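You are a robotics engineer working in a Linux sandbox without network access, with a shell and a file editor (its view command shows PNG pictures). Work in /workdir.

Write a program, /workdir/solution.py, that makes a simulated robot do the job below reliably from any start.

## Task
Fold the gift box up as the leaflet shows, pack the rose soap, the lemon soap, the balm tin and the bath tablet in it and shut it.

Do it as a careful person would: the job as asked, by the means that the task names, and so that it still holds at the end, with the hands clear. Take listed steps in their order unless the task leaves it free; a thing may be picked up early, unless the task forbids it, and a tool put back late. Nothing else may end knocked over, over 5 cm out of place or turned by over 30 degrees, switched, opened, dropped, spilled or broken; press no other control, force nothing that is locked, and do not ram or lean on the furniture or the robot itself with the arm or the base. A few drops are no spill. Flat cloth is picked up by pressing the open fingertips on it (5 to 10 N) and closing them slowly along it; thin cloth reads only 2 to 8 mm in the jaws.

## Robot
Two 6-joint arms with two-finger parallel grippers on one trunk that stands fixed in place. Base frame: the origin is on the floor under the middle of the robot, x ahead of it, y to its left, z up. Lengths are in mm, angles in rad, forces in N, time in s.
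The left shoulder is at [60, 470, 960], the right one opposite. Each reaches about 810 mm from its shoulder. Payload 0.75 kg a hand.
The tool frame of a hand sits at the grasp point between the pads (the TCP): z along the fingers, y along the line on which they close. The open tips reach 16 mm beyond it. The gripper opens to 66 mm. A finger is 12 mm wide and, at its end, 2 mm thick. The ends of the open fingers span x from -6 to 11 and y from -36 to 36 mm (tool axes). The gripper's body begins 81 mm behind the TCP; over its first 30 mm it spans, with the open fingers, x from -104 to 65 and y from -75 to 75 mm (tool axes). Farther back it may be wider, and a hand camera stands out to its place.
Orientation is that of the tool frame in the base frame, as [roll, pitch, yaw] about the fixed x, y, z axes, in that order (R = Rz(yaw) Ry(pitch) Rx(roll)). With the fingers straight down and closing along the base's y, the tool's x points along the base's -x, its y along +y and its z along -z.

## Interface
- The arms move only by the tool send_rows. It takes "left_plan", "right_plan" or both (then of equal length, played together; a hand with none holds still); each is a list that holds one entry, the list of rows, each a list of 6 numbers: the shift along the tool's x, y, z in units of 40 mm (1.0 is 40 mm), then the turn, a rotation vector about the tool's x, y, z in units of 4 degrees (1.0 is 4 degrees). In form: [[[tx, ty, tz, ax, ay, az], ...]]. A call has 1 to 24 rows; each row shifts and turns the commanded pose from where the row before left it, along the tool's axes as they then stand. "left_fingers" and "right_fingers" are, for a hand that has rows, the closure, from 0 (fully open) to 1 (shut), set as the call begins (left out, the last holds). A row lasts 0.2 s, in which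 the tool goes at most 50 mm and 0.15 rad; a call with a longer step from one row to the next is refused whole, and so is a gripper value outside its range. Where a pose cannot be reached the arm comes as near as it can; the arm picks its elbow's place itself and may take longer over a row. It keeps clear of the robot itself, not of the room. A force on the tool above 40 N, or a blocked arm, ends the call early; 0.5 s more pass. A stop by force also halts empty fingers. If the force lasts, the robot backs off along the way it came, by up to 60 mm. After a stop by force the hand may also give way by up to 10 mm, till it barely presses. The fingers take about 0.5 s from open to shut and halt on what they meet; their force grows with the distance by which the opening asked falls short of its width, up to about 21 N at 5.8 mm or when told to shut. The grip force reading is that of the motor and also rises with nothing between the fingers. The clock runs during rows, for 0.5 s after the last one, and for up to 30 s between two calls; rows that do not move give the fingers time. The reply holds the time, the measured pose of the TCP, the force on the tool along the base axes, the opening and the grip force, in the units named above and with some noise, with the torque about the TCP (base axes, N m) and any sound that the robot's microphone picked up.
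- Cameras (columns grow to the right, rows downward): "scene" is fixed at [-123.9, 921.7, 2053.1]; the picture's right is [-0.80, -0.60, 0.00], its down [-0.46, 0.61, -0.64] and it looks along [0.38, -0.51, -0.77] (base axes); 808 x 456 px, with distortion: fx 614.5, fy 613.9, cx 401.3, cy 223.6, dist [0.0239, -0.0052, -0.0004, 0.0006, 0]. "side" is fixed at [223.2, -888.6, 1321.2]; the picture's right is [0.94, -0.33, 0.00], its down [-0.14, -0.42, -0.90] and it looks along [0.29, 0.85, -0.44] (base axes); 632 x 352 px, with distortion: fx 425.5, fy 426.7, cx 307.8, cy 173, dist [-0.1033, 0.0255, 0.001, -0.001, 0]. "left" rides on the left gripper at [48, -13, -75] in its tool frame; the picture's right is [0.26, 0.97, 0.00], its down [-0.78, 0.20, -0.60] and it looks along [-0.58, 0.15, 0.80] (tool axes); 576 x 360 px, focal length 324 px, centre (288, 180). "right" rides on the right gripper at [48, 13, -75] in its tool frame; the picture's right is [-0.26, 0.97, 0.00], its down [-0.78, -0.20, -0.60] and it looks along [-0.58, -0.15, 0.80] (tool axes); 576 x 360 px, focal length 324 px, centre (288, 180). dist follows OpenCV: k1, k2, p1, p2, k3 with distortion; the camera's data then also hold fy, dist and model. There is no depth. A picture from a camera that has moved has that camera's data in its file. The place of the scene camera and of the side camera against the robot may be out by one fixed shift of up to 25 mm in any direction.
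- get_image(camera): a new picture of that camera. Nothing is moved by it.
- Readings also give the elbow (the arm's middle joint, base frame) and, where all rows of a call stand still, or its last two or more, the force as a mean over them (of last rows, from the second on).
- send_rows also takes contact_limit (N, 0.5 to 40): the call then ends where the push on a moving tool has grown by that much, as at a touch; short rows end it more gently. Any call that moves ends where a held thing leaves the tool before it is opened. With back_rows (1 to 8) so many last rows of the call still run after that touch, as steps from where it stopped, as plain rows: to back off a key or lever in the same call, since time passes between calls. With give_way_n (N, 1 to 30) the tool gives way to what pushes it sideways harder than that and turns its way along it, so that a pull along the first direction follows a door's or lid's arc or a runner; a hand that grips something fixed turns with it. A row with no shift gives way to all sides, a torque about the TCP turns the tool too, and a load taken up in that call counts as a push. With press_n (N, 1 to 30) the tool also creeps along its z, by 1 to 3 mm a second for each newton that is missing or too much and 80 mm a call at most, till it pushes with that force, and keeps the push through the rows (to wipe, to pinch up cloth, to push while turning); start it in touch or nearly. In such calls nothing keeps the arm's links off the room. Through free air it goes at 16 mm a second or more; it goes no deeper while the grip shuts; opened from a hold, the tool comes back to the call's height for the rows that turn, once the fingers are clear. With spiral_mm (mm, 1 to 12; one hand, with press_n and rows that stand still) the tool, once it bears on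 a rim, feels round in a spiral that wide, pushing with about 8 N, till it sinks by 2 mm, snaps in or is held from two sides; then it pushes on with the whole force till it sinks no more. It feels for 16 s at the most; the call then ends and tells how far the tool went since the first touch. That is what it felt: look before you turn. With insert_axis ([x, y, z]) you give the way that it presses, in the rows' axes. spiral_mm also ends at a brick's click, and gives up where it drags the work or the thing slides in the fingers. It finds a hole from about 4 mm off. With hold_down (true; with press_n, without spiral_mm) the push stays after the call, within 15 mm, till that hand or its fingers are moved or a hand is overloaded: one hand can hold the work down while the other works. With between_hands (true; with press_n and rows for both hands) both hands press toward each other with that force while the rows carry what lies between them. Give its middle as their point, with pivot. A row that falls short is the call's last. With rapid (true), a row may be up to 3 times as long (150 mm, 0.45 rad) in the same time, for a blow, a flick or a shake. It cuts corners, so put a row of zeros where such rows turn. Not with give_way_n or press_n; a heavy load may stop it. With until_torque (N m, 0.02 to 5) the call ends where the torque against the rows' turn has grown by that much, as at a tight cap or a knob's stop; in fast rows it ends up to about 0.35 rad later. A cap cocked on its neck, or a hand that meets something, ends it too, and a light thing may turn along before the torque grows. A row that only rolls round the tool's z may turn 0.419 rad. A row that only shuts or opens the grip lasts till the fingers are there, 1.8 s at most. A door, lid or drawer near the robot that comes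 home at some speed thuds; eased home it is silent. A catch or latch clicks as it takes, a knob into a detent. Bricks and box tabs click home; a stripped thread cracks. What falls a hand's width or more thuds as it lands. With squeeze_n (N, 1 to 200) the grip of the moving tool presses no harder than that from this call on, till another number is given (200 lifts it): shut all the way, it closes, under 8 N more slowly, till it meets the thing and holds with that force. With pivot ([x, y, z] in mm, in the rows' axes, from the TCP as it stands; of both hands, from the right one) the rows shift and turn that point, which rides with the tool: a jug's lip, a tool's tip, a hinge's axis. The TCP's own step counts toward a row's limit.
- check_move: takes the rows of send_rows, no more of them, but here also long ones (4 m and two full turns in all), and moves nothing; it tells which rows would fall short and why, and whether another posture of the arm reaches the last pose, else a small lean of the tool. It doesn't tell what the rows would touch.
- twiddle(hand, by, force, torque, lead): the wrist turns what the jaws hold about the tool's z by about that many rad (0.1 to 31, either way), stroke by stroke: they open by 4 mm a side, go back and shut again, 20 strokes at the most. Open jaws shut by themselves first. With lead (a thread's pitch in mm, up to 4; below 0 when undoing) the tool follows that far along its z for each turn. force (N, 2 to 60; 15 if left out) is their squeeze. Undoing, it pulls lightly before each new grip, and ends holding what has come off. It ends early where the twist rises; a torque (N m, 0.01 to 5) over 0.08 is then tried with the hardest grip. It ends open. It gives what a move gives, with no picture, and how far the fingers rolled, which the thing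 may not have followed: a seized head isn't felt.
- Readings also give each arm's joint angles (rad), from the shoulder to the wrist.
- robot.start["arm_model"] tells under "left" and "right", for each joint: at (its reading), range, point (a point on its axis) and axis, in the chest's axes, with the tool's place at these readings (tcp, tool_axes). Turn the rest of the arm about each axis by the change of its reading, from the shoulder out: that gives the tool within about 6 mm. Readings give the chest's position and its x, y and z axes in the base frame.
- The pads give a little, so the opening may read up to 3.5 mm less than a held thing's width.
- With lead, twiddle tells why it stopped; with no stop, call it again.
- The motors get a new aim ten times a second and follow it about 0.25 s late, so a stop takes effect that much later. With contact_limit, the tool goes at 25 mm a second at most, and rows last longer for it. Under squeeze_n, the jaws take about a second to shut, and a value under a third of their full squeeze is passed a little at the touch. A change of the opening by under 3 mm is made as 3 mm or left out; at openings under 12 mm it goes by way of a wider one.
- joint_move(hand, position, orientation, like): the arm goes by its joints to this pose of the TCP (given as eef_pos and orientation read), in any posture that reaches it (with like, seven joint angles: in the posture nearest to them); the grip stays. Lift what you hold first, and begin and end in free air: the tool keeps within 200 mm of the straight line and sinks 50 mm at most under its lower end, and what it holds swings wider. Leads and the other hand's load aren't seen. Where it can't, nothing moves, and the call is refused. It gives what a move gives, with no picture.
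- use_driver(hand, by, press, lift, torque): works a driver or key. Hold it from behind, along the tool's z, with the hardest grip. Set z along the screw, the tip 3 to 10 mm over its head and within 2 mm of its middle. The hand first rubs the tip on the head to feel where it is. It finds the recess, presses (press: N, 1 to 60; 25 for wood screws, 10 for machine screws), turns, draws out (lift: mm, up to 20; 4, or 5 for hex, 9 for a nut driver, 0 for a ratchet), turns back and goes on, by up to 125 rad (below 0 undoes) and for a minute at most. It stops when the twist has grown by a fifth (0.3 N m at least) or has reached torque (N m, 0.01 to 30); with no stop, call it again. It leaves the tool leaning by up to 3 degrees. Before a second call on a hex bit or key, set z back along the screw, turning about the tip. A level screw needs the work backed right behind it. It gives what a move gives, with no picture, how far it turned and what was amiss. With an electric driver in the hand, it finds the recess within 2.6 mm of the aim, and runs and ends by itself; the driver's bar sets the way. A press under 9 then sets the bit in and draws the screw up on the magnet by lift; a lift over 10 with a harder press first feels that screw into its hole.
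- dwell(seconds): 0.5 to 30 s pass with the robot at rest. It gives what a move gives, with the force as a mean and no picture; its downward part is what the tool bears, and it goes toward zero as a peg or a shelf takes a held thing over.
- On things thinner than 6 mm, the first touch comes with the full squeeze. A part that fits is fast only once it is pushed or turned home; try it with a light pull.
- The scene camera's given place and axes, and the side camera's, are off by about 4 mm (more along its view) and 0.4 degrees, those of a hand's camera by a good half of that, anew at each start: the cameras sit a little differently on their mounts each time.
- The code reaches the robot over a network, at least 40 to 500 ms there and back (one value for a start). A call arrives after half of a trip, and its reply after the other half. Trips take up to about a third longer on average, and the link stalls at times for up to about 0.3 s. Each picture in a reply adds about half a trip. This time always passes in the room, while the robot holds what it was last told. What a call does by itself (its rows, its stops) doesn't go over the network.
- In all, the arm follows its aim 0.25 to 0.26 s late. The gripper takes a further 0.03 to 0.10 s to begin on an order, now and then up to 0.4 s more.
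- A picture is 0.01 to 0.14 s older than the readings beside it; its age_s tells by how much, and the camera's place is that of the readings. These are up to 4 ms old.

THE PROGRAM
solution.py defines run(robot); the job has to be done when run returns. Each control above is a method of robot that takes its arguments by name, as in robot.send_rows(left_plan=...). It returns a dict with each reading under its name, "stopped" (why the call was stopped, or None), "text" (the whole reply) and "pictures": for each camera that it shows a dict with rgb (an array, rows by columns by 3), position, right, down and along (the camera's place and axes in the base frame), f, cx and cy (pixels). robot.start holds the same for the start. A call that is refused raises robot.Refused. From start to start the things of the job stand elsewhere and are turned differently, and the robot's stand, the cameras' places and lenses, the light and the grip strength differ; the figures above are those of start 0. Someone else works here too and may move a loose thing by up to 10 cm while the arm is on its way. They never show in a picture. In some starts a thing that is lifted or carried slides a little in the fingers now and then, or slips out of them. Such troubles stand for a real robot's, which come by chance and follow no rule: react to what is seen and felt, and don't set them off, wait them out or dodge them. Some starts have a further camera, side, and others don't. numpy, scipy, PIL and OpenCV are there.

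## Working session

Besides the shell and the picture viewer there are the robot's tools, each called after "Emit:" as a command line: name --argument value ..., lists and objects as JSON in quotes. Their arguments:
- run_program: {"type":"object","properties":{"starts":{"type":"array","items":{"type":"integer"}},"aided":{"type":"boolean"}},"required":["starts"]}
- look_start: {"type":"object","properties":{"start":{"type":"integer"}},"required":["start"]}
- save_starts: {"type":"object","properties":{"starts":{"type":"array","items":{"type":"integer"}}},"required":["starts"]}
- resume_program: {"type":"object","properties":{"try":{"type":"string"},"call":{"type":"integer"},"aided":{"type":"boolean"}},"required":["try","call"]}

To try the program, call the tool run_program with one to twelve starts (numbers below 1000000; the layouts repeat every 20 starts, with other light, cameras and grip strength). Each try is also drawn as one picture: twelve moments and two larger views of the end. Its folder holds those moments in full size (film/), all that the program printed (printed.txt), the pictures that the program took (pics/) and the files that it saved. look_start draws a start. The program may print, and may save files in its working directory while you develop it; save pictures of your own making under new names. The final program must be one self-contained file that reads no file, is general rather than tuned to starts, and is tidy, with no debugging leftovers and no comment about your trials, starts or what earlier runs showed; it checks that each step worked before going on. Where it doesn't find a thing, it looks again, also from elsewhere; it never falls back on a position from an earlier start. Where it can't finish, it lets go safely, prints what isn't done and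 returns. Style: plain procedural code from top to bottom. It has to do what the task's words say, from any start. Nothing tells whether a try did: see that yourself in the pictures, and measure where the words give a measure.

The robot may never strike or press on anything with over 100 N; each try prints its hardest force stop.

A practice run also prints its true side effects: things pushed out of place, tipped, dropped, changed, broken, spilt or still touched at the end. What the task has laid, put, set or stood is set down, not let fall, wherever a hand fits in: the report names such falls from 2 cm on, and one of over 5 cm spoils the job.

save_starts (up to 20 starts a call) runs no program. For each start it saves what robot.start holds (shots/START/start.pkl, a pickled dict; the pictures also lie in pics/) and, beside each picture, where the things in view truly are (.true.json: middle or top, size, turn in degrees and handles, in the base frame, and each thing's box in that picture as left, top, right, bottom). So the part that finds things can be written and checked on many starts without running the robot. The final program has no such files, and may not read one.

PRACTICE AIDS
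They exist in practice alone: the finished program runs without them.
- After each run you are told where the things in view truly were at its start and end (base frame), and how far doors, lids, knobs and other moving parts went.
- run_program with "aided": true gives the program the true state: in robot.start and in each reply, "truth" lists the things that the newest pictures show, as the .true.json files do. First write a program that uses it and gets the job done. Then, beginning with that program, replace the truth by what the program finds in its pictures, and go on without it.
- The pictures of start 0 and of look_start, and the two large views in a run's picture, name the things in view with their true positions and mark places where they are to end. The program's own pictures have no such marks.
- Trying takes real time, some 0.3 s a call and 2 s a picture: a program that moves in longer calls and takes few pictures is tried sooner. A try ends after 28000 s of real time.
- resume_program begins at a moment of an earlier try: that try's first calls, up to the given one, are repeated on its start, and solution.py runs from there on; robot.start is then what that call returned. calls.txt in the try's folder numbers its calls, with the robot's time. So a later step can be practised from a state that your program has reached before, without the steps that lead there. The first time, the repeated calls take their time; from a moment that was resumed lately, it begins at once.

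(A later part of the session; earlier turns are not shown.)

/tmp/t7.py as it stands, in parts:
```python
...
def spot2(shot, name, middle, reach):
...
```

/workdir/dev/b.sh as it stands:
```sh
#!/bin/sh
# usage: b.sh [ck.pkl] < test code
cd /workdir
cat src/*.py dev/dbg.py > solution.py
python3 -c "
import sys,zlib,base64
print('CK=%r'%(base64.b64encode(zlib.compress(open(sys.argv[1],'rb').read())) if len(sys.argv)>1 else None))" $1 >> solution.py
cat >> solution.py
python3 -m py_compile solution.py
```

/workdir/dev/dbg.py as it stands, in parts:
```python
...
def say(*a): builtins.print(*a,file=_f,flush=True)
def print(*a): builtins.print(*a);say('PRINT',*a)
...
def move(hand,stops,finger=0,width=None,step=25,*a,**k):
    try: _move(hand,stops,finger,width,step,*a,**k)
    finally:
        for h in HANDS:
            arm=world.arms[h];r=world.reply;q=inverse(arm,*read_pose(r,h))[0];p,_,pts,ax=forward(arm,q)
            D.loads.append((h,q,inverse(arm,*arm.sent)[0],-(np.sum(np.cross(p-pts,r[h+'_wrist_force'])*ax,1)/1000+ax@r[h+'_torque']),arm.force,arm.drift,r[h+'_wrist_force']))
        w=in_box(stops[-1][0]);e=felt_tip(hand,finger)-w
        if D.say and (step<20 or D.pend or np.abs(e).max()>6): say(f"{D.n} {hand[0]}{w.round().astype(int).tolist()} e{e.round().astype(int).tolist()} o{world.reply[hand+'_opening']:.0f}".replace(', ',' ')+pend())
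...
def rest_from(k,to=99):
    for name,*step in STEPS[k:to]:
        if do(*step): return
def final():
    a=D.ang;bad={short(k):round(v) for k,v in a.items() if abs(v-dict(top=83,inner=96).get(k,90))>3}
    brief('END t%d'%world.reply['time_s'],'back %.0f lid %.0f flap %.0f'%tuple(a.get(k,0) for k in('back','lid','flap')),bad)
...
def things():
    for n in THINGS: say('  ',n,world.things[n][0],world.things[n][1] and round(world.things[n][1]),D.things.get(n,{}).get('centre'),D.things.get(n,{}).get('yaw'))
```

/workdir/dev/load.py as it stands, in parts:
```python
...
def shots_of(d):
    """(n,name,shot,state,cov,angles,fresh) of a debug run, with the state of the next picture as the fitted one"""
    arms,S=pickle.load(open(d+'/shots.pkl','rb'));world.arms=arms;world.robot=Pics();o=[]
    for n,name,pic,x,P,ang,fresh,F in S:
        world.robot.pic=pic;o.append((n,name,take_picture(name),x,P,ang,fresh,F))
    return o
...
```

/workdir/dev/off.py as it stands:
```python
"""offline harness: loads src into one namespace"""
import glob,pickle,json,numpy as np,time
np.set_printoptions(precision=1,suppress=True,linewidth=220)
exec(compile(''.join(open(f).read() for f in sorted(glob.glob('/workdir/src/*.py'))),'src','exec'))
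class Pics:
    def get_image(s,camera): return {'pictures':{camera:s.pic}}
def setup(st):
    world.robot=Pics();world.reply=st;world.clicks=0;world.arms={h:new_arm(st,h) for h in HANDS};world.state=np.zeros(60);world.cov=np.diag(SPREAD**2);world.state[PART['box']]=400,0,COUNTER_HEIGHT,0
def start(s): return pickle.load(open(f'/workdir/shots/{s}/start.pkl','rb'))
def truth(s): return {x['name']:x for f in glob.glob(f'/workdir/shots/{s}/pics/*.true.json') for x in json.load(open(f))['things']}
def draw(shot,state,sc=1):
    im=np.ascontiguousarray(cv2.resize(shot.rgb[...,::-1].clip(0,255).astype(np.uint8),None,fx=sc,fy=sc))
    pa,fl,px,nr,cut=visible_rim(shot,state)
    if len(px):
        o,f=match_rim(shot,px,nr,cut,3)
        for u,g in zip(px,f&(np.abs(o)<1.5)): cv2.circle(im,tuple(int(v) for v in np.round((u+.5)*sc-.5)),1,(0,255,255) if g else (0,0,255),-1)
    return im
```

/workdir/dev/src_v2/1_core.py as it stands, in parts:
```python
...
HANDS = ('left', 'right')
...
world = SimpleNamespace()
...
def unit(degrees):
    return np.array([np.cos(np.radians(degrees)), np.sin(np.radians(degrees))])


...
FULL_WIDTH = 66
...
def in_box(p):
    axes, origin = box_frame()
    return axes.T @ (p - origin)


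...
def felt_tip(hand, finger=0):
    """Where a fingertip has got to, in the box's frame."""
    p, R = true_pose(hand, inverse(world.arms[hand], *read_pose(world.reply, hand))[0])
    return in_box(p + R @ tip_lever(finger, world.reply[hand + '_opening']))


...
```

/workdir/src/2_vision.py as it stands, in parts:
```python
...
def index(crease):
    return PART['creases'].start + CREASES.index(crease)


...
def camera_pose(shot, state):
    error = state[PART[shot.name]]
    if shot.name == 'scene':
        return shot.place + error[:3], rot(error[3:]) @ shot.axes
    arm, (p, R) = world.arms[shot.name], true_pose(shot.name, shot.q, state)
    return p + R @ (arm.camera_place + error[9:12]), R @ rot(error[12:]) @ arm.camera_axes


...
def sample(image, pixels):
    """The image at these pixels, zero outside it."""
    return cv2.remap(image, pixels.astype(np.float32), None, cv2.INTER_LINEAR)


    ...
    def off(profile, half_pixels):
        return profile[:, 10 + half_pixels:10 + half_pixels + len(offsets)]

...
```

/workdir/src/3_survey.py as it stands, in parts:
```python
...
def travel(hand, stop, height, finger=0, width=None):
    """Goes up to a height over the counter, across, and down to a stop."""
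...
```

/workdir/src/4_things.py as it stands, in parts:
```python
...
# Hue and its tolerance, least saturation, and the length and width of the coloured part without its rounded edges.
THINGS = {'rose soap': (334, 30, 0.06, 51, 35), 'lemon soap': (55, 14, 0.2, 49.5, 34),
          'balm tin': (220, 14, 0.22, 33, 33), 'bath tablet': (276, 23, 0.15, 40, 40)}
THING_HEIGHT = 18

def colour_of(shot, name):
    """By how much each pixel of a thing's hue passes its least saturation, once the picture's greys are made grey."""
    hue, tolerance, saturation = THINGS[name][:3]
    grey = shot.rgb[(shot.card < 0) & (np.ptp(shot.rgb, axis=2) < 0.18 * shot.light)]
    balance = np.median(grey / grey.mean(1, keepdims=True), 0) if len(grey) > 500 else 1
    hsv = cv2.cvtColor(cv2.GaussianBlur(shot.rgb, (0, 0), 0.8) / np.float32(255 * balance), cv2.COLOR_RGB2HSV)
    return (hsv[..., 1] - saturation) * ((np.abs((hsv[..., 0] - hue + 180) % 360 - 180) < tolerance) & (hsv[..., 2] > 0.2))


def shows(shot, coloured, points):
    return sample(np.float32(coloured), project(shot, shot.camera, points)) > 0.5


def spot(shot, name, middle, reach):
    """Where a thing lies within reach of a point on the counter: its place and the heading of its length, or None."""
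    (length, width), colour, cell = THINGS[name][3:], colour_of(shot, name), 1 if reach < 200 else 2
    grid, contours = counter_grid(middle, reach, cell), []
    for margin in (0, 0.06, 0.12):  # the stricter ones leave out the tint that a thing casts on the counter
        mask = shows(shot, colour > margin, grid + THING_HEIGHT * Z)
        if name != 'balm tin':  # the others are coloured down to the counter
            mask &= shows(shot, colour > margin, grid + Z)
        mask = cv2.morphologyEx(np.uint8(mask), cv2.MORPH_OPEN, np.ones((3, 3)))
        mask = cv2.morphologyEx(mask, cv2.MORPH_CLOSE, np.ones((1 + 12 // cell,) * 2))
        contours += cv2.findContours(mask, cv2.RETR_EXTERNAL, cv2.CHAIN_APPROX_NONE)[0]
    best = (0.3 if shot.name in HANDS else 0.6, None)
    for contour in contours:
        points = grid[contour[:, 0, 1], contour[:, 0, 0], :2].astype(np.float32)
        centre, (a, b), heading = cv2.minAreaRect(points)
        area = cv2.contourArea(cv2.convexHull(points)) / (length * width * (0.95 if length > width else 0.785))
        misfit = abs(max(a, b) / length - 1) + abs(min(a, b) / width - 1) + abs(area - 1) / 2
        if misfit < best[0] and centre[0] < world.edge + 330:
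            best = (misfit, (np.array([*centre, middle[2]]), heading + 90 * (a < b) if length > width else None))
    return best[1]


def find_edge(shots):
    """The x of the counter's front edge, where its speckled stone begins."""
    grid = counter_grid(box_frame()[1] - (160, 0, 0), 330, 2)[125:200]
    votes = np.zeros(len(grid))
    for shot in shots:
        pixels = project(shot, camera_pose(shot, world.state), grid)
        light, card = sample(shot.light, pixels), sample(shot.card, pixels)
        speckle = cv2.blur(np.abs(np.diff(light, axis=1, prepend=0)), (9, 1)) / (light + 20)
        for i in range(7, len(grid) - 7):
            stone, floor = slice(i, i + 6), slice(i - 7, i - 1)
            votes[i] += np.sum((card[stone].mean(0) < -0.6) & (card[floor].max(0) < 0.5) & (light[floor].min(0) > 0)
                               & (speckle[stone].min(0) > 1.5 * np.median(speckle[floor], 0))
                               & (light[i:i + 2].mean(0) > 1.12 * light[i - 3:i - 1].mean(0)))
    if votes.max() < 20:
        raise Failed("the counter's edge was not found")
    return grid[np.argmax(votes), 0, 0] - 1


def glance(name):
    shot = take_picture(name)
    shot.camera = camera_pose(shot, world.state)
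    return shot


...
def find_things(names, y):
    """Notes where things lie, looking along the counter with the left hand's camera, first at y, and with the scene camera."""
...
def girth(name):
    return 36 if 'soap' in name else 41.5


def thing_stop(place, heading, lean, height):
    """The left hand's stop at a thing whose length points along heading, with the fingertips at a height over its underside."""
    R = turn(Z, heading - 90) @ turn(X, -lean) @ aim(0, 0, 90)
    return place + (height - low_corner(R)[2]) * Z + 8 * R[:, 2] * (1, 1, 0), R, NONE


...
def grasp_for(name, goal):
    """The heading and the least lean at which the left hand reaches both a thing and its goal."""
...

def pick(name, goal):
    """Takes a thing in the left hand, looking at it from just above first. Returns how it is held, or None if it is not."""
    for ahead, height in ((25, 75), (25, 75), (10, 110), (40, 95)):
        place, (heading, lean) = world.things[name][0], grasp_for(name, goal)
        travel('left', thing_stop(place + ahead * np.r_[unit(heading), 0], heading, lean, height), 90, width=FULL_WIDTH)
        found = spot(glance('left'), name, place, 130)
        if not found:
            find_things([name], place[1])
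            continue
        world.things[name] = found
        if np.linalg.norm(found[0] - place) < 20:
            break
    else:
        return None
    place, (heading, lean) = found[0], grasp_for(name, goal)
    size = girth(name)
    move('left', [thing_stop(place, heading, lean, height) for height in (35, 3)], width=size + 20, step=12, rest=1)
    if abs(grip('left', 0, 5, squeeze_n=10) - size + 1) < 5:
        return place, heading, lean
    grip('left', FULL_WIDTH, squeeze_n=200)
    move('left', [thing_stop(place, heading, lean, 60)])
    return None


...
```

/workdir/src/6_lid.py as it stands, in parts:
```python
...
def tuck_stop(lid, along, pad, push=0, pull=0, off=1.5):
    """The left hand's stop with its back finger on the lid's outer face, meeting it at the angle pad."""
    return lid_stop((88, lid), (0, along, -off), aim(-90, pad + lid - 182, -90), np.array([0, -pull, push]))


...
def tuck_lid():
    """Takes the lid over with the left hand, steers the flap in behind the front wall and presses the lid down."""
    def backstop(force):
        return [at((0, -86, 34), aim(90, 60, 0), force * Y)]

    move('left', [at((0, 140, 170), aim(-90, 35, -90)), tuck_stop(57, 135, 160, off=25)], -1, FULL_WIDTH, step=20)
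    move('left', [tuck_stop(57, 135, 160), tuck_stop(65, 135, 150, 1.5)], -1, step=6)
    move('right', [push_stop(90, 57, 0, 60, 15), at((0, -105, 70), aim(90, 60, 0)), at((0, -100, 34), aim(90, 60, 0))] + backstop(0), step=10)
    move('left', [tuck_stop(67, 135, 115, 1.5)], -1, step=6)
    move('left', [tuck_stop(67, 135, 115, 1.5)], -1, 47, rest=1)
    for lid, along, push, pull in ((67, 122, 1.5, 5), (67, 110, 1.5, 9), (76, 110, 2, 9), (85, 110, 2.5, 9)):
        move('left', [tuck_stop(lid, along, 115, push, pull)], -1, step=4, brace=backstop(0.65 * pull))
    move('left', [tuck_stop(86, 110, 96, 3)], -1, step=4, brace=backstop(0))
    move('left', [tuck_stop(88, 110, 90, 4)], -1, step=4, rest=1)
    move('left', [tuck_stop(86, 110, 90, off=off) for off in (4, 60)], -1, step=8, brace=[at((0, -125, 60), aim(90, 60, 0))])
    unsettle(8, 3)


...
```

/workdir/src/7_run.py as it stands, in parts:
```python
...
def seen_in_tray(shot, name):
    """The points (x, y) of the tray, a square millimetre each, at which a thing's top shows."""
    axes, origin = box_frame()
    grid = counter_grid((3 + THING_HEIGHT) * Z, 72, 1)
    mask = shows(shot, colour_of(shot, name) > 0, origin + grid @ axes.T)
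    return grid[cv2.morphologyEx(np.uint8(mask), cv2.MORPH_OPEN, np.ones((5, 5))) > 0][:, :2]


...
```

```bash
cd /workdir && python3 - <<'E'
p='src/6_lid.py';s=open(p).read()
a=s.index('    for lid, along, push, pull in ((67, 122');b=s.index("    move('left', [tuck_stop(88, 110, 90, 4)]")
s=s[:a]+'''    move('left', [tuck_stop(67, 122, 115, 1.5, 4)], -1, step=4, brace=backstop(2.5))
    pull = 7
    for lid, push in ((67, 1.5), (70, 1.5), (76, 2), (81, 2.5), (85, 2.5)):
        stop = tuck_stop(lid, 110, 115, push, pull)
        move('left', [stop], -1, step=4, brace=backstop(0.65 * pull))
        bend = (felt_tip('right') - in_box(backstop(0)[0][0]) - felt_tip('left', -1) + in_box(stop[0]))[1]
        say('bend %.1f pull %.1f'%(bend,pull))
        pull = np.clip(pull + 0.45 * (6 - bend), 2, 11)
    move('left', [tuck_stop(86, 111, 110, 3), tuck_stop(86, 111, 96, 3)], -1, step=4, brace=backstop(0))
'''+s[b:]
open(p,'w').write(s)
E
cat > /tmp/shut.txt <<'E'
def test(robot):
    D.tries=1;rest_from(12);final()
E
sh dev/b.sh runs/106_start31/ck_12.pkl </tmp/shut.txt
```

```text
(no output)
```

Emit:
resume_program --try "106_start31" --call 399 --aided true

```text
start 31: the program ran to its end; ended at 1064 s after 36 calls; force stops 0; side effects: none; picture: runs/107_start31/film.png
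truly, at the start (base frame, mm): gift box middle [379.0, -99.0, 839.0], turned 164.0 degrees; rose soap middle [429.0, 284.0, 847.0], turned -80.0 degrees; gift box inside top [378.0, -101.0, 841.0], turned 164.0 degrees; lemon soap middle [345.0, 170.0, 847.0], turned -99.0 degrees; balm tin middle [458.0, 175.0, 847.0], turned -3.0 degrees; bath tablet middle [348.0, 273.0, 847.0], turned -23.0 degrees; gift box right side middle [284.0, -72.0, 839.0], turned to -0.0 degrees (shut 90.0, open 0.0); gift box right front ear middle [314.0, 29.0, 839.0], turned to -0.0 degrees (shut 90.0, open 0.0); gift box right back ear middle [256.0, -171.0, 839.0], turned to 0.0 degrees (shut 90.0, open 0.0); gift box front wall middle [407.0, 0.0, 839.0], turned to -0.0 degrees (shut 90.0, open 0.0); gift box wall top middle [414.0, 24.0, 839.0], turned to -0.0 degrees (shut 90.0, open 0.0); gift box back wall middle [350.0, -198.0, 839.0], turned to -0.0 degrees (shut 90.0, open 0.0); gift box inner wall middle [421.0, 48.0, 839.0], turned to 0.0 degrees (shut 90.0, open 0.0); UV steriliser start button middle [544.0, 350.0, 868.0], slid to -0.0 (shut 0.0, open 2.0); gift box left side middle [473.0, -126.0, 839.0], turned to 0.0 degrees (shut 90.0, open 0.0); gift box right lid wing middle [237.0, -271.0, 839.0], turned to 0.0 degrees (shut 90.0, open 0.0)
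truly, at the end (base frame, mm): gift box middle [389.0, 46.0, 839.0], turned -179.0 degrees; rose soap middle [419.0, 13.0, 850.0], turned -89.0 degrees; gift box inside top [389.0, 44.0, 841.0], turned -179.0 degrees; lemon soap middle [359.0, 13.0, 850.0], turned -89.0 degrees; balm tin middle [358.0, 74.0, 850.0], turned -2.0 degrees; bath tablet middle [418.0, 74.0, 850.0], turned -23.0 degrees; gift box wall top middle [388.0, 125.0, 883.0], turned to 87.3 degrees (shut 90.0, open 0.0); gift box lid flap middle [388.0, 117.0, 866.0], turned to 85.2 degrees (shut 90.0, open 0.0); gift box front wall middle [388.0, 128.0, 861.0], turned to 89.4 degrees (shut 90.0, open 0.0); gift box right front ear middle [338.0, 124.0, 861.0], turned to 89.5 degrees (shut 90.0, open 0.0); gift box inner wall middle [388.0, 121.0, 862.0], turned to 93.3 degrees (shut 90.0, open 0.0); gift box left front ear middle [438.0, 125.0, 861.0], turned to 89.5 degrees (shut 90.0, open 0.0); gift box lid middle [389.0, 39.0, 883.0], turned to 92.7 degrees (shut 90.0, open 0.0); gift box right lid wing middle [318.0, 41.0, 866.0], turned to 92.1 degrees (shut 90.0, open 0.0); gift box right side middle [312.0, 45.0, 861.0], turned to 89.0 degrees (shut 90.0, open 0.0); gift box left lid wing middle [460.0, 43.0, 866.0], turned to 93.5 degrees (shut 90.0, open 0.0)
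truly, parts that move: gift box right side turns from 90 (shut) to 0 (open) degrees: -0 at the start, -0 to 157.6 on the way, 89 at the end; gift box right front ear turns from 90 (shut) to 0 (open) degrees: -0 at the start, -68.2 to 164.6 on the way, 89.5 at the end; gift box right back ear turns from 90 (shut) to 0 (open) degrees: 0 at the start, -61.9 to 165 on the way, 89.3 at the end; gift box front wall turns from 90 (shut) to 0 (open) degrees: -0 at the start, -0 to 91.5 on the way, 89.4 at the end; gift box wall top turns from 90 (shut) to 0 (open) degrees: -0 at the start, -0 to 117.3 on the way, 87.3 at the end; gift box back wall turns from 90 (shut) to 0 (open) degrees: -0 at the start, -1.5 to 90.6 on the way, 86.7 at the end; gift box inner wall turns from 90 (shut) to 0 (open) degrees: 0 at the start, 0 to 107.2 on the way, 93.3 at the end; UV steriliser start button slides from 0 (shut) to 2 (open) mm: -0 at the start, -0 to -0 on the way, -0 at the end
```

```bash
cd /workdir && sed -n '/tuck_lid/,$p' runs/107*/out.txt | cut -c1-130 | head -40
```

```text
-- tuck_lid
413 l[0 13 143] e[1 3 3] o66 lid=61 flap=64
414 l[0 37 107] e[0 4 0] o66 flap=51
415 r[0 -86 34] e[-2 1 0] o50 lid=63
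416 l[0 39 103] e[-1 1 1] o66
417 l[0 39 103] e[0 3 1] o47 box(390,45 y0 t0)
418 l[0 27 98] e[-2 0 1] o47 flap=72
419 l[0 16 93] e[-3 -2 0] o48 flap=112
bend 8.2 pull 7.0
420 l[0 18 87] e[-4 -4 2] o48 flap=116 lid=66
bend 10.1 pull 6.0
421 l[0 22 76] e[-4 -2 1] o48 back=89 flap=109 lid=73
bend 7.2 pull 4.2
422 l[0 25 67] e[-4 -1 2] o48 lid=78
bend 7.0 pull 3.6
423 l[0 26 60] e[-4 -1 2] o48 lid=82
bend 6.8 pull 3.2
424 l[0 27 58] e[-2 1 0] o47 flap=93 lid=84
425 l[0 27 54] e[-2 2 -2] o47 flap=90 lid=88
426 l[0 20 116] e[-1 2 4] o47 back=87
430 LOOK left n4 hits228 0.93 m0.07 s[129, 126, -292] [390.7  39.1 839.    1. ] 
-- press_lid
432 l[1 62 46] e[-1 0 -1] o50 top=87 flap=85 lid=93
433 l[0 62 115] e[-1 -1 5] o50
435 LOOK left n4 hits232 0.93 m0.07 s[132, 128, -280] [390.8  39.7 839.3   0.9] flap=89/85 lid=87/93
## 12@435:UP
== checkpoint 13 call 435
## END t1064 back 87 lid 93 flap 85 {'back': 87, 'top': 87, 'flap': 85, 'fw': 94}
```

```bash
cd /workdir && sh dev/b.sh runs/104_start35/ck_12.pkl </tmp/shut.txt
```

```text
(no output)
```

Emit:
resume_program --try "104_start35" --call 385 --aided true

```text
start 35: the program ran to its end; ended at 987 s after 36 calls; force stops 0; side effects: none; picture: runs/108_start35/film.png
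truly, at the start (base frame, mm): gift box middle [483.0, -256.0, 839.0], turned 173.0 degrees; rose soap middle [501.0, 59.0, 847.0], turned -84.0 degrees; gift box inside top [483.0, -258.0, 841.0], turned 173.0 degrees; lemon soap middle [409.0, -14.0, 847.0], turned -92.0 degrees; balm tin middle [491.0, -19.0, 847.0], turned -10.0 degrees; bath tablet middle [410.0, 87.0, 847.0], turned -19.0 degrees; gift box right front ear middle [398.0, -140.0, 839.0], turned to -0.0 degrees (shut 90.0, open 0.0); gift box right side middle [386.0, -245.0, 839.0], turned to 0.0 degrees (shut 90.0, open 0.0); UV steriliser start button middle [593.0, 150.0, 868.0], slid to -0.0 (shut 0.0, open 2.0); gift box front wall middle [495.0, -154.0, 839.0], turned to -0.0 degrees (shut 90.0, open 0.0); gift box wall top middle [498.0, -129.0, 839.0], turned to 0.0 degrees (shut 90.0, open 0.0); gift box right back ear middle [374.0, -347.0, 839.0], turned to 0.0 degrees (shut 90.0, open 0.0); gift box inner wall middle [501.0, -105.0, 839.0], turned to 0.0 degrees (shut 90.0, open 0.0); UV steriliser lid middle [649.0, 220.0, 905.0], turned to -0.0 degrees (shut 0.0, open 105.0); gift box back wall middle [471.0, -359.0, 839.0], turned to -0.0 degrees (shut 90.0, open 0.0); UV steriliser middle [650.0, 220.0, 868.0], turned -90.0 degrees
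truly, at the end (base frame, mm): gift box middle [395.0, 44.0, 839.0], turned -179.0 degrees; rose soap middle [423.0, 12.0, 850.0], turned -89.0 degrees; gift box inside top [395.0, 42.0, 841.0], turned -179.0 degrees; lemon soap middle [363.0, 13.0, 850.0], turned -89.0 degrees; balm tin middle [362.0, 69.0, 850.0], turned -26.0 degrees; bath tablet middle [421.0, 72.0, 850.0], turned -16.0 degrees; gift box wall top middle [394.0, 122.0, 883.0], turned to 81.7 degrees (shut 90.0, open 0.0); gift box lid flap middle [394.0, 114.0, 866.0], turned to 86.9 degrees (shut 90.0, open 0.0); gift box front wall middle [394.0, 126.0, 861.0], turned to 89.4 degrees (shut 90.0, open 0.0); gift box inner wall middle [394.0, 118.0, 862.0], turned to 97.2 degrees (shut 90.0, open 0.0); gift box lid middle [395.0, 37.0, 883.0], turned to 92.5 degrees (shut 90.0, open 0.0); gift box right lid wing middle [322.0, 39.0, 866.0], turned to 87.7 degrees (shut 90.0, open 0.0); gift box right side middle [318.0, 43.0, 861.0], turned to 89.0 degrees (shut 90.0, open 0.0); gift box left lid wing middle [466.0, 41.0, 866.0], turned to 91.7 degrees (shut 90.0, open 0.0); gift box left side middle [472.0, 45.0, 861.0], turned to 89.0 degrees (shut 90.0, open 0.0); gift box right back ear middle [343.0, -35.0, 861.0], turned to 89.8 degrees (shut 90.0, open 0.0)
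truly, parts that move: gift box right front ear turns from 90 (shut) to 0 (open) degrees: -0 at the start, -0 to 89.5 on the way, 89.5 at the end; gift box right side turns from 90 (shut) to 0 (open) degrees: 0 at the start, 0 to 89 on the way, 89 at the end; UV steriliser start button slides from 0 (shut) to 2 (open) mm: -0 at the start, -0 to -0 on the way, -0 at the end; gift box front wall turns from 90 (shut) to 0 (open) degrees: -0 at the start, -0 to 89.4 on the way, 89.4 at the end; gift box wall top turns from 90 (shut) to 0 (open) degrees: 0 at the start, 0 to 81.7 on the way, 81.7 at the end; gift box right back ear turns from 90 (shut) to 0 (open) degrees: 0 at the start, 0 to 90 on the way, 89.8 at the end; gift box inner wall turns from 90 (shut) to 0 (open) degrees: 0 at the start, 0 to 97.3 on the way, 97.2 at the end; UV steriliser lid turns from 0 (shut) to 105 (open) degrees: -0 at the start, -0 to -0 on the way, -0 at the end
```

```bash
cd /workdir && sed -n '/tuck_lid/,$p' runs/108*/out.txt | cut -c1-130 | sed -n '6,26p'; cat > /tmp/t9.py <<'E'
import sys;sys.path.insert(0,'/workdir/dev');from load import *
S=shots_of('runs/106_start44');ims=[];world.edge=207
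for n,name,sh,x,*_ in S:
    if n in (28,29,30,32,34,36,38) or 68<n<84 or 425<n<436:
        world.state=x;sh.camera=camera_pose(sh,x);print(n,name,[t for t in THINGS if spot(sh,t,np.array([340,100,x[44]]),400)])
        if name=='left' and (n<31 or 76<n<80 or 428<n<433):
            for t in ['lemon soap']: ims.append(cv2.resize(np.vstack([sh.rgb[...,::-1],np.dstack([(colour_of(sh,t)>0)*255 for t in ('bath tablet','lemon soap','rose soap')])]).astype(np.uint8),None,fx=.6,fy=.6))
cv2.imwrite('v/a.png',np.hstack(ims[:4]))
E
python3 /tmp/t9.py; grep -n -- "-- pick" runs/106_start44/out.txt | cut -d- -f3 | tr '\n' ' '
```

```text
404 l[0 27 98] e[-3 0 2] o47 box(396,43 y1 t0) flap=68
405 l[0 16 93] e[-4 0 2] o48 flap=100
bend 6.3 pull 7.0
406 l[0 18 87] e[-7 -4 2] o48 box(394,43 y1 t0) flap=109 lid=65
bend 9.5 pull 6.9
407 l[0 22 76] e[-7 -3 3] o48 flap=107 lid=71
bend 8.4 pull 5.3
408 l[0 25 67] e[-7 -2 3] o48 lid=76
bend 7.7 pull 4.2
409 l[0 26 60] e[-6 -2 2] o48 flap=105 lid=81
bend 7.4 pull 3.4
410 l[0 27 58] e[-1 5 1] o47 back=87 flap=91 lid=86
411 l[0 27 54] e[-1 5 0] o47 lid=89
412 l[0 20 116] e[0 4 4] o47
416 LOOK left n4 hits225 0.93 m0.06 s[168, 167, -240] [384.6  42.7 839.2   1.2] lid=85/89
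-- press_lid
418 l[1 62 46] e[0 4 -1] o50 flap=87 lid=92
419 l[1 66 115] e[-2 1 5] o50
421 LOOK left n4 hits232 0.93 m0.07 s[168, 165, -225] [385.4  42.6 839.5   1.1] lid=88/92
## 12@421:UP
== checkpoint 13 call 421
28 left ['balm tin', 'bath tablet']
30 scene ['rose soap', 'lemon soap', 'balm tin', 'bath tablet']
32 left []
34 left ['balm tin']
36 left ['balm tin']
38 scene ['rose soap', 'lemon soap', 'balm tin', 'bath tablet']
69 scene ['rose soap', 'lemon soap', 'balm tin', 'bath tablet']
71 left ['balm tin', 'bath tablet']
78 left []
80 left ['balm tin']
82 scene ['rose soap', 'lemon soap', 'balm tin', 'bath tablet']
428 left ['lemon soap']
431 left []
433 left ['balm tin']
435 scene ['rose soap', 'lemon soap', 'balm tin', 'bath tablet']
 pick bath tablet  pick rose soap  pick rose soap  pick balm tin  pick lemon soap  pick lemon soap  pick rose soap  pick rose soap  pick rose soap  pick rose soap  pick rose soap  pick balm tin  pick bath tablet  pick bath tablet 
```

View /workdir/v/a.png

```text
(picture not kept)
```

```bash
cd /workdir && cat > /tmp/t11.py <<'E'
import sys;sys.path.insert(0,'/workdir/dev');from load import *
S=shots_of('runs/106_start44');world.edge=207
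P={28:dict(lemon=(240,128),rose=(358,143),tab=(330,80),c1=(400,60),c2=(290,140)),78:dict(rose=(270,110),rose2=(305,70),tin=(275,185),c1=(380,60),c2=(220,140)),431:dict(rose=(265,110),rose2=(300,100),c1=(380,100),c2=(280,220),lem=(165,333))}
for n,name,sh,x,*_ in S:
    if n in P:
        grey = sh.rgb[(sh.card < 0) & (np.ptp(sh.rgb, axis=2) < 0.18 * sh.light)]
        bal=np.median(grey / grey.mean(1, keepdims=True), 0);print(n,bal.round(3).tolist())
        for k,(u,v) in P[n].items():
            p=sh.rgb[v-3:v+4,u-3:u+4].reshape(-1,3);m=p.mean(0)
            print('  ',k,m.round().tolist(),p.std(0).round(1).tolist(),cv2.cvtColor(np.float32(m/255/bal)[None,None],cv2.COLOR_RGB2HSV)[0,0].round(3).tolist())
E
python3 /tmp/t11.py; grep -n "say(" src/*.py; sed -n '/^def take_picture/,/^def [a-z_]*(/p' src/2_vision.py
```

```text
28 [1.0160000324249268, 1.0019999742507935, 0.9769999980926514]
   lemon [254.0, 254.0, 205.0] [0.5, 0.4000000059604645, 6.400000095367432] [64.78800201416016, 0.17299999296665192, 0.9950000047683716]
   rose [254.0, 254.0, 254.0] [0.699999988079071, 1.399999976158142, 0.8999999761581421] [222.83200073242188, 0.039000000804662704, 1.0219999551773071]
   tab [255.0, 216.0, 255.0] [0.30000001192092896, 1.0, 0.4000000059604645] [286.5719909667969, 0.17399999499320984, 1.0230000019073486]
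   c1 [244.0, 235.0, 224.0] [9.600000381469727, 13.5, 15.600000381469727] [31.315000534057617, 0.04500000178813934, 0.9399999976158142]
   c2 [252.0, 250.0, 244.0] [4.099999904632568, 6.0, 8.0] [195.74400329589844, 0.007000000216066837, 0.9789999723434448]
78 [1.0130000114440918, 1.0010000467300415, 0.984000027179718]
   rose [252.0, 240.0, 243.0] [3.700000047683716, 15.399999618530273, 13.899999618530273] [311.00299072265625, 0.03500000014901161, 0.9760000109672546]
   rose2 [255.0, 249.0, 254.0] [0.30000001192092896, 3.5999999046325684, 0.800000011920929] [256.66900634765625, 0.03700000047683716, 1.0130000114440918]
   tin [175.0, 192.0, 252.0] [4.300000190734863, 6.0, 2.5999999046325684] [225.70199584960938, 0.328000009059906, 1.00600004196167]
   c1 [232.0, 214.0, 197.0] [12.199999809265137, 12.699999809265137, 13.199999809265137] [29.118999481201172, 0.12700000405311584, 0.8989999890327454]
   c2 [254.0, 254.0, 255.0] [0.4000000059604645, 0.4000000059604645, 0.4000000059604645] [215.56100463867188, 0.028999999165534973, 1.0149999856948853]
431 [1.0219999551773071, 1.0010000467300415, 0.9700000286102295]
   rose [253.0, 248.0, 250.0] [2.4000000953674316, 7.800000190734863, 5.900000095367432] [240.79299926757812, 0.039000000804662704, 1.0089999437332153]
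   rose2 [255.0, 250.0, 253.0] [0.4000000059604645, 5.099999904632568, 2.200000047683716] [239.218994140625, 0.04600000008940697, 1.0240000486373901]
   c1 [255.0, 254.0, 252.0] [0.699999988079071, 1.2999999523162842, 3.9000000953674316] [213.7270050048828, 0.0430000014603138, 1.0199999809265137]
   c2 [254.0, 254.0, 253.0] [0.6000000238418579, 0.6000000238418579, 2.0999999046325684] [214.32699584960938, 0.04800000041723251, 1.0240000486373901]
   lem [255.0, 255.0, 241.0] [0.5, 0.30000001192092896, 7.400000095367432] [113.10299682617188, 0.024000000208616257, 0.9980000257492065]
src/6_lid.py:218:        say('bend %.1f pull %.1f'%(bend,pull))
def take_picture(name):
    picture = world.robot.get_image(camera=name)['pictures'][name]
    rgb = cv2.GaussianBlur(np.asarray(picture['rgb'], np.float32), (0, 0), 0.7)
    red, green, blue = cv2.split(rgb)
    shot = SimpleNamespace(name=name, rgb=rgb, light=green, place=np.array(picture['position'], float), axes=picture_axes(picture),
                           teal=(green + blue) / 2 - red - 1.5 * np.maximum(np.abs(green - blue) - 0.15 * green, 0),
                           focal=np.array([picture['f'], picture.get('fy', picture['f'])]), dist=picture.get('dist', [0] * 5),
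                           centre=np.array([picture['cx'], picture['cy']]) - 0.5, size=np.array(green.shape[::-1]))
    shot.tan = (red - blue) / (green + 20)
    shot.card = np.where((shot.teal > 0.2 * (green + 8)) & (green > 25), 1, np.where(rgb.min(2) > 90, -1, 0)).astype(np.float32)
    if name in HANDS:
        arm = world.arms[name]
        R = shot.axes @ arm.camera_axes.T
        shot.q = inverse(arm, shot.place - R @ arm.camera_place, R)[0]
    return shot


def camera_pose(shot, state):
```

```bash
cd /workdir && python3 - <<'E'
p='src/6_lid.py';s=open(p).read()
s=s.replace("        say('bend %.1f pull %.1f'%(bend,pull))\n","")
s=s.replace("""    for lid, push in ((67, 1.5), (70, 1.5), (76, 2), (81, 2.5), (85, 2.5)):
""","""    for lid, push in ((67, 1.5), (70, 1.5), (76, 2), (81, 2.5), (85, 2.5)):  # the flap is kept some 6 mm inside the wall
""")
open(p,'w').write(s)
p='src/4_things.py';s=open(p).read()
a=s.index('def colour_of');b=s.index('def shows')
s=s[:a]+'''def washed_out(shot):
    return (shot.rgb.min(2) > 200) & (shot.rgb.max(2) > 248)


def coloured(shot, name, margin=0):
    """The pixels that have a thing's colour once the picture's greys are made grey, and the glare that they enclose."""
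    hue, tolerance, least = THINGS[name][:3]
    grey = shot.rgb[(shot.card < 0) & (np.ptp(shot.rgb, axis=2) < 0.18 * shot.light) & ~washed_out(shot)]
    balance = np.median(grey / grey.mean(1, keepdims=True), 0) if len(grey) > 500 else 1
    hsv = cv2.cvtColor(cv2.GaussianBlur(shot.rgb, (0, 0), 0.8) / np.float32(255 * balance), cv2.COLOR_RGB2HSV)
    mask = (np.abs((hsv[..., 0] - hue + 180) % 360 - 180) < tolerance) & (hsv[..., 1] > least + margin) & (hsv[..., 2] > 0.2)
    patches, hulls = cv2.morphologyEx(np.uint8(mask), cv2.MORPH_OPEN, np.ones((2, 2))), np.zeros(mask.shape, np.uint8)
    joint = np.ones((21 if shot.name in HANDS else 5,) * 2)
    for contour in cv2.findContours(cv2.dilate(patches, joint), cv2.RETR_EXTERNAL, cv2.CHAIN_APPROX_SIMPLE)[0]:
        cv2.fillConvexPoly(hulls, cv2.convexHull(contour), 1)
    return mask | (cv2.erode(hulls, joint) > 0) & washed_out(shot)


'''+s[b:]
s=s.replace("""def shows(shot, coloured, points):
    return sample(np.float32(coloured),""","""def shows(shot, pixels, points):
    return sample(np.float32(pixels),""")
s=s.replace("    (length, width), colour, cell = THINGS[name][3:], colour_of(shot, name), 1 if reach < 200 else 2\n","    (length, width), cell = THINGS[name][3:], 1 if reach < 200 else 2\n")
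s=s.replace("""        mask = shows(shot, colour > margin, grid + THING_HEIGHT * Z)
""","""        pixels = coloured(shot, name, margin)
        mask = shows(shot, pixels, grid + THING_HEIGHT * Z)
""").replace("mask &= shows(shot, colour > margin, grid + Z)","mask &= shows(shot, pixels, grid + Z)")
a=s.index('def pick');b=s.index('    size = girth(name)')
s=s[:a]+'''def pick(name, goal):
    """Takes a thing in the left hand, looking at it from just above first. Returns how it is held, or None if it is not."""
    for ahead, height in ((25, 75), (10, 110), (40, 85)):
        place, (heading, lean) = world.things[name][0], grasp_for(name, goal)
        travel('left', thing_stop(place + ahead * np.r_[unit(heading), 0], heading, lean, height), 90, width=FULL_WIDTH)
        found = spot(glance('left'), name, place, 130)
        if not found:
            find_things([name], place[1])
            continue
        world.things[name] = found
        if np.linalg.norm(found[0] - place) < 20:
            break
    else:
        travel('left', thing_stop(world.things[name][0], *grasp_for(name, goal), 75), 90)
    place, (heading, lean) = world.things[name][0], grasp_for(name, goal)
'''+s[b:]
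open(p,'w').write(s)
p='src/7_run.py';s=open(p).read()
s=s.replace("""    mask = shows(shot, colour_of(shot, name) > 0, origin + grid @ axes.T)
""","""    points = origin + grid @ axes.T
    beside = np.linalg.norm((points - world.things[name][0])[..., :2], axis=2) < 24
    mask = shows(shot, coloured(shot, name), points) | beside & shows(shot, washed_out(shot), points)
""")
open(p,'w').write(s)
E
cat > /tmp/t10.py <<'E'
import sys;sys.path.insert(0,'/workdir/dev');from load import *
import re,time
for d in ['runs/106_start44','runs/104_start33','runs/106_start20','runs/104_start39']:
    S=shots_of(d);txt=open(d+'/out.txt').read();world.edge=pickle.load(open(d+'/ck_1.pkl','rb'))[0]['edge']
    looks=set(int(m) for m in re.findall(r'^(\d+) LOOK',txt,re.M));o=[]
    for n,name,sh,x,*_ in S:
        if n not in looks and name=='left' and n>26 and (n<345 or '33' not in d) and (n<470 or n>530):
            world.state=x;sh.camera=camera_pose(sh,x)
            f={t:spot(sh,t,np.array([400,170,x[44]]),199) for t in THINGS}
            o.append(str(n)+':'+''.join(t[:3] for t in THINGS if f[t] and t[0]!='r')+('R%.0f,%.0f,%.0f'%(*f['rose soap'][0][:2],f['rose soap'][1]%180) if f['rose soap'] else ''))
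    print(d[5:],*o)
E
python3 /tmp/t10.py; sed -n '/checkpoint 11/,/^## 11/p' runs/106_start44/out.txt | cut -c1-130 | tail -16; grep -n "FAILED the lemon" -B3 -A3 runs/106_start44/out.txt | cut -c1-120; python3 -c "
import pickle;print(pickle.load(open('/workdir/runs/106_start44/ck_1.pkl','rb'))[0]['edge'])"
```

```text
106_start44 28:balbat 32:bal 34:bal 36:bal 67:balbatR390,58,90 71:balbatR388,59,90 78:balR391,58,93 80:balR387,58,90 84:balR391,58,93 86:bal 90:bal 92:bal 96:balR390,58,93 98:bal 102:balR391,58,90 104:bal 108:bal 110:bal 114:balR391,55,93 121:bal 128: 421: 431:balbat 433:bal 437:bal 439:bal 443:balbat 445:bal 449:balbat 451:bal 455:balbat 457:balbat 461:balbat 463:balbat 467:balbat 469:balbat 537:bal 547:bat 556:bat
104_start33 29:lembalbatR440,185,95 31:balbatR441,185,95 38:lembat 45:lembal 52:lem 329:lembal 338:balR458,291,90 340:balbatR457,290,90 342:balR458,292,90 344:balbatR457,290,92
106_start20 29:lembalbatR547,172,109 31:lembalbat 38:balR546,171,108 44:bal 46: 53:bal 60:lem 360:lembalR503,346,90 370:balbatR505,347,88 380:bal 389:bat
104_start39 29:balbatR493,74,94 31:balbatR492,76,96 37:balR492,76,95 39:balbatR494,76,96 41:balbatR493,76,95 48:balR492,75,95 55:bal 62: 350:lem 360:balR461,346,90 369:bal 378:bat
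-- pick balm tin
538 l[-21 253 4] e[0 -2 -2] o62
539 grip l 0->39.7
541 grip l 56->55.4 box(343,37 y0 t0)
544 LOOK left n1 hits154 0.69 m0.12 s[-92] [340.7  39.3 837.8   0.8] top=84/89 inner=95/90
-- pick bath tablet
548 l[66 251 4] e[0 -2 -2] o62
549 grip l 0->40.6
551 grip l 57->56.0
554 LOOK left n2 hits159 0.69 m0.14 s[-118, -118] [341.1  39.5 837.8   0.6] top=84/89 inner=95/90
-- pick bath tablet
557 l[30 23 8] e[2 0 -2] o62
558 grip l 0->40.6 box(343,35 y0 t0)
560 grip l 57->56.3 box(345,35 y0 t0)
563 LOOK left n2 hits160 0.72 m0.14 s[-114, -117] [341.8  38.2 837.8  -0.1] top=84/89 inner=95/90
## 11@563:ppffffpffffpffffpffffpppp
9-24 LOOK right n1 hits351 0.85 m0.00 s[195] [ 333.8 -251.   837.6   11.1] 
10-26 LOOK scene n1 hits461 0.90 m0.01 s[426] [ 333.7 -250.8  837.4   11.1] 
11--- find_things
12:FAILED the lemon soap was not found
13-44 LOOK left n1 hits485 0.86 m0.01 s[406] [ 333.8 -250.9  837.3   11.1] 
14-47 LOOK left n1 hits204 0.74 m0.01 s[184] [ 333.8 -250.9  837.5   11.1] 
15-50 LOOK left n1 hits369 0.65 m0.00 s[259] [ 333.7 -250.9  837.5   11.1] 
202.54568420227906
```

```bash
cd /workdir && cat > /tmp/t9.py <<'E'
import sys;sys.path.insert(0,'/workdir/dev');from load import *
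S=shots_of('runs/106_start44');ims=[];world.edge=203
for n,name,sh,x,*_ in S:
    if n in (30,38,431,443,421):
        world.state=x;sh.camera=camera_pose(sh,x);print(n,name,[[t[:3] for t in THINGS if spot(sh,t,np.array([333+d,29+d,x[44]]),400)] for d in (0,1)],spot(sh,'rose soap',np.array([333,330,x[44]]),130),spot(sh,'lemon soap',np.array([333,290,x[44]]),130))
        if n!=38:
            im=np.vstack([sh.rgb[...,::-1],np.dstack([coloured(sh,t)*255 for t in ('bath tablet','lemon soap','rose soap')])]).astype(np.uint8)
            ims.append(cv2.resize(im,(350,440)))
cv2.imwrite('v/a.png',np.hstack(ims[:4]))
E
python3 /tmp/t9.py
```

```text
30 scene [['ros', 'lem', 'bal'], ['ros', 'lem', 'bal', 'bat']] None None
38 scene [['ros', 'bal'], ['ros', 'lem', 'bal', 'bat']] None None
421 left [[], []] None None
431 left [['ros', 'bal', 'bat'], ['ros', 'bal', 'bat']] (array([363., 350., 838.]), 90.0) None
443 left [['bal', 'bat'], ['bal', 'bat']] None None
```

View /workdir/v/a.png

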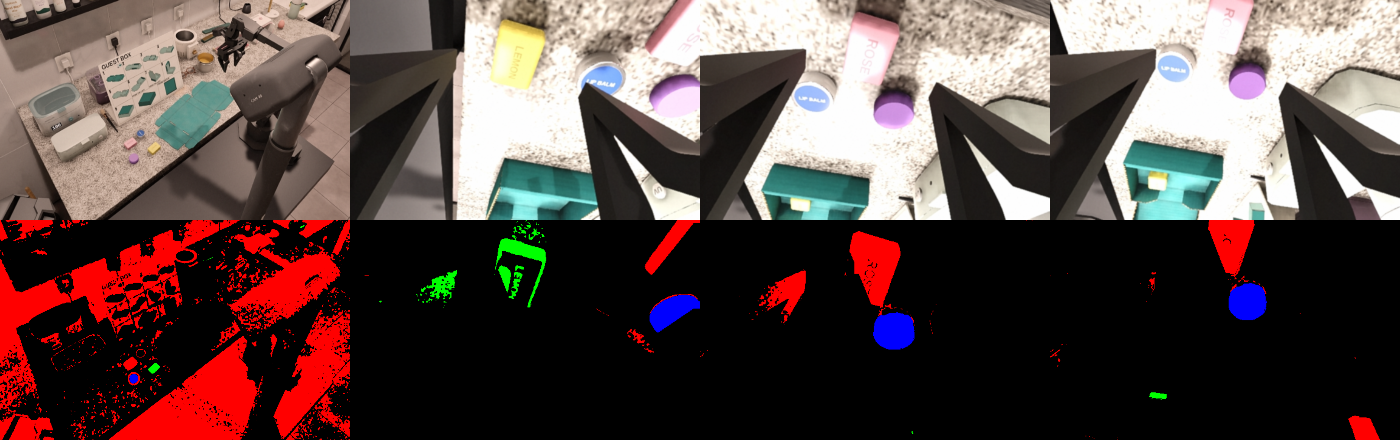

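```bash
cd /workdir && python3 - <<'E'
p='src/4_things.py';s=open(p).read()
s=s.replace("""    hsv = cv2.cvtColor(cv2.GaussianBlur(shot.rgb, (0, 0), 0.8) / np.float32(255 * balance), cv2.COLOR_RGB2HSV)
""","""    rgb = cv2.GaussianBlur(shot.rgb, (0, 0), 0.8 * (shot.name in HANDS) + 0.01) / 255
    hsv = cv2.cvtColor(np.float32(np.where(rgb > 0.985, 1, np.minimum(rgb / balance, 1))), cv2.COLOR_RGB2HSV)
""")
s=s.replace("'bath tablet': (276, 23, 0.15, 40, 40)","'bath tablet': (281, 28, 0.13, 40, 40)").replace("'lemon soap': (55, 14, 0.2, 49.5, 34)","'lemon soap': (55, 14, 0.17, 49.5, 34)")
s=s.replace("return (shot.rgb.min(2) > 200) & (shot.rgb.max(2) > 248)","return (shot.rgb.min(2) > 190) & (shot.rgb.max(2) > 245)")
open(p,'w').write(s)
E
cat > /tmp/t12.py <<'E'
import sys;sys.path.insert(0,'/workdir/dev');from load import *
import off,re,inspect
src=open('src/4_things.py').read();a=src.index('def spot');b=src.index('def find_edge')
exec(src[a:b].replace('def spot','def spot2').replace('(0.3 if shot.name in HANDS else 0.6, None)','(2,None)').replace('return best[1]','return best'),vars(off))
for d in sorted(glob.glob('runs/10[12346]_start*')):
    S=shots_of(d);txt=open(d+'/out.txt').read();w=pickle.load(open(d+'/ck_1.pkl','rb'))[0];world.edge=w['edge'];o=[]
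    L=[s for s in S if 25<s[0]<31]
    for cam in ('left','scene'):
        n,name,sh,x,*_=[s for s in L if s[1]==cam][0]
        world.state=x;sh.camera=camera_pose(sh,x)
        for t in THINGS:
            m,f=off.spot2(sh,t,np.array([world.edge+130,x[43]+280,x[44]]),400)
            o.append('%4.2f%s'%(m,'!' if f and np.linalg.norm(f[0][:2]-w['things'][t][0][:2])>12 else ' '))
        o.append('|')
    print(d[5:].ljust(12),*o)
E
python3 /tmp/t12.py; sed -i 's/np.array(\[400,170,x\[44\]\]),199/np.array([380,170+120*(n>300),x[44]]),199/' /tmp/t10.py; python3 /tmp/t10.py | head -2
```

```text
101_start10  0.09  0.07  0.06  0.05  | 0.22  0.14  0.07  0.10  |
101_start16  0.11  0.11  0.07  0.11  | 0.23  0.03  0.07  0.51  |
101_start9   0.32  0.03  0.07  0.18  | 0.11  0.11  0.07  0.06  |
102_start21  0.11  0.05  0.06  0.05  | 0.17  2.00  0.95  0.10  |
102_start23  0.31  0.04  0.07  0.12  | 0.20  0.13  0.06  0.12  |
102_start26  0.02  0.02  0.06  0.06  | 0.06  0.03  0.06  0.19  |
102_start38  0.04  0.03  0.07  0.06  | 0.05  0.03  0.06  0.06  |
103_start24  0.16  0.04  0.03  0.12  | 0.11  0.04  0.07  0.05  |
103_start28  0.06  0.06  0.11  0.06  | 0.24  2.00  2.00  0.10  |
103_start35  0.04  0.12  0.06  0.06  | 0.08  2.00  0.07  0.12  |
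103_start37  0.12  0.04  0.08  0.12  | 0.75  0.07  1.64  0.88  |
104_start22  0.12  0.05  0.07  0.11  | 0.33  0.10  0.14  0.05  |
104_start27  0.01  0.08  0.12  0.07  | 0.16  0.07  0.08  0.11  |
104_start32  0.04  0.02  0.08  0.06  | 0.13  0.10  0.10  0.11  |
104_start33  0.03  0.03  0.08  0.12  | 0.08  0.03  0.07  0.05  |
104_start35  0.05  0.12  0.06  0.07  | 0.10  2.00  0.07  0.12  |
104_start39  0.14  0.02  0.07  0.12  | 0.14  2.00  0.06  2.00  |
106_start20  0.12  0.04  0.12  0.05  | 2.00  0.05  2.00  2.00  |
106_start25  0.12  0.05  0.08  0.06  | 0.07  0.05  0.10  0.12  |
106_start31  0.09  0.05  0.08  0.05  | 2.00  2.00  2.00  2.00  |
106_start34  0.05  0.09  0.07  0.12  | 0.05  0.33  0.07  0.20  |
106_start41  0.07  0.05  0.06  0.12  | 2.00  0.14  2.00  0.32  |
106_start44  0.50  0.28  0.06  0.12  | 0.08  0.59  0.24  0.26  |
106_start44 28:balbat 32:bal 34:bal 36:bal 67:balbatR389,58,90 71:balbatR387,60,85 78:balR390,58,90 80:lembalR387,58,90 84:bal 86:bal 90:bal 92:bal 96:balR390,58,93 98:bal 102:bal 104:bal 108:bal 110:bal 114:balR391,55,93 121:bal 128:lem 421:lem 431:balbatR363,347,90 433:bal 437:balR365,349,94 439:bal 443:balbat 445:bal 449:bal 451:bal 455:balbatR364,350,91 457:balR272,450,0 461:balbatR366,349,94 463:balbat 467:balbat 469:bal 537:bal 547:bat 556:
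104_start33 29:lembalbatR440,185,95 31:balbatR441,185,95 38:lembat 45:lembal 52:lem 329:lembal 338:balR458,291,90 340:balbatR457,290,90 342:balR458,292,90 344:balbatR457,290,92
```

```bash
cd /workdir && sed -i 's/area = cv2.contourArea(cv2.convexHull(points)) \//area = cv2.contourArea(points) \//; s/centre\[0\] < world.edge + 330/0 < centre[0] - world.edge < 305/' src/4_things.py && python3 /tmp/t12.py | awk '{for(i=2;i<=5;i++){if($i>m[i]&&$1!="106_start44")m[i]=$i}; if($1=="106_start44")print} END{print m[2],m[3],m[4],m[5]}'; python3 /tmp/t10.py | head -2; sh dev/b.sh </dev/null
```

```text
106_start44  0.52  0.31  0.07  0.13  | 0.08  0.60  0.25  0.28  |
0.34 0.12 0.10 0.18
106_start44 28:balbat 32:bal 34:bal 36:bal 67:balbatR389,58,90 71:balbat 78:balR390,58,90 80:lembalR387,58,90 84:bal 86:bal 90:bal 92:bal 96:balR390,58,93 98:bal 102:bal 104:bal 108:bal 110:bal 114:balR391,55,93 121:bal 128:lem 421:lem 431:balbatR363,347,90 433:bal 437:balR365,349,94 439:bal 443:balbat 445:bal 449:bal 451:bal 455:balbatR364,350,91 457:bal 461:balbatR366,349,94 463:balbat 467:balbat 469:bal 537:bal 547:bat 556:
104_start33 29:lembalbatR440,185,95 31:balbatR441,185,96 38:lembat 45:bal 52:lem 329:lembal 338:balR458,291,90 340:balbatR457,290,90 342:balR458,292,90 344:balbatR457,290,92
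```

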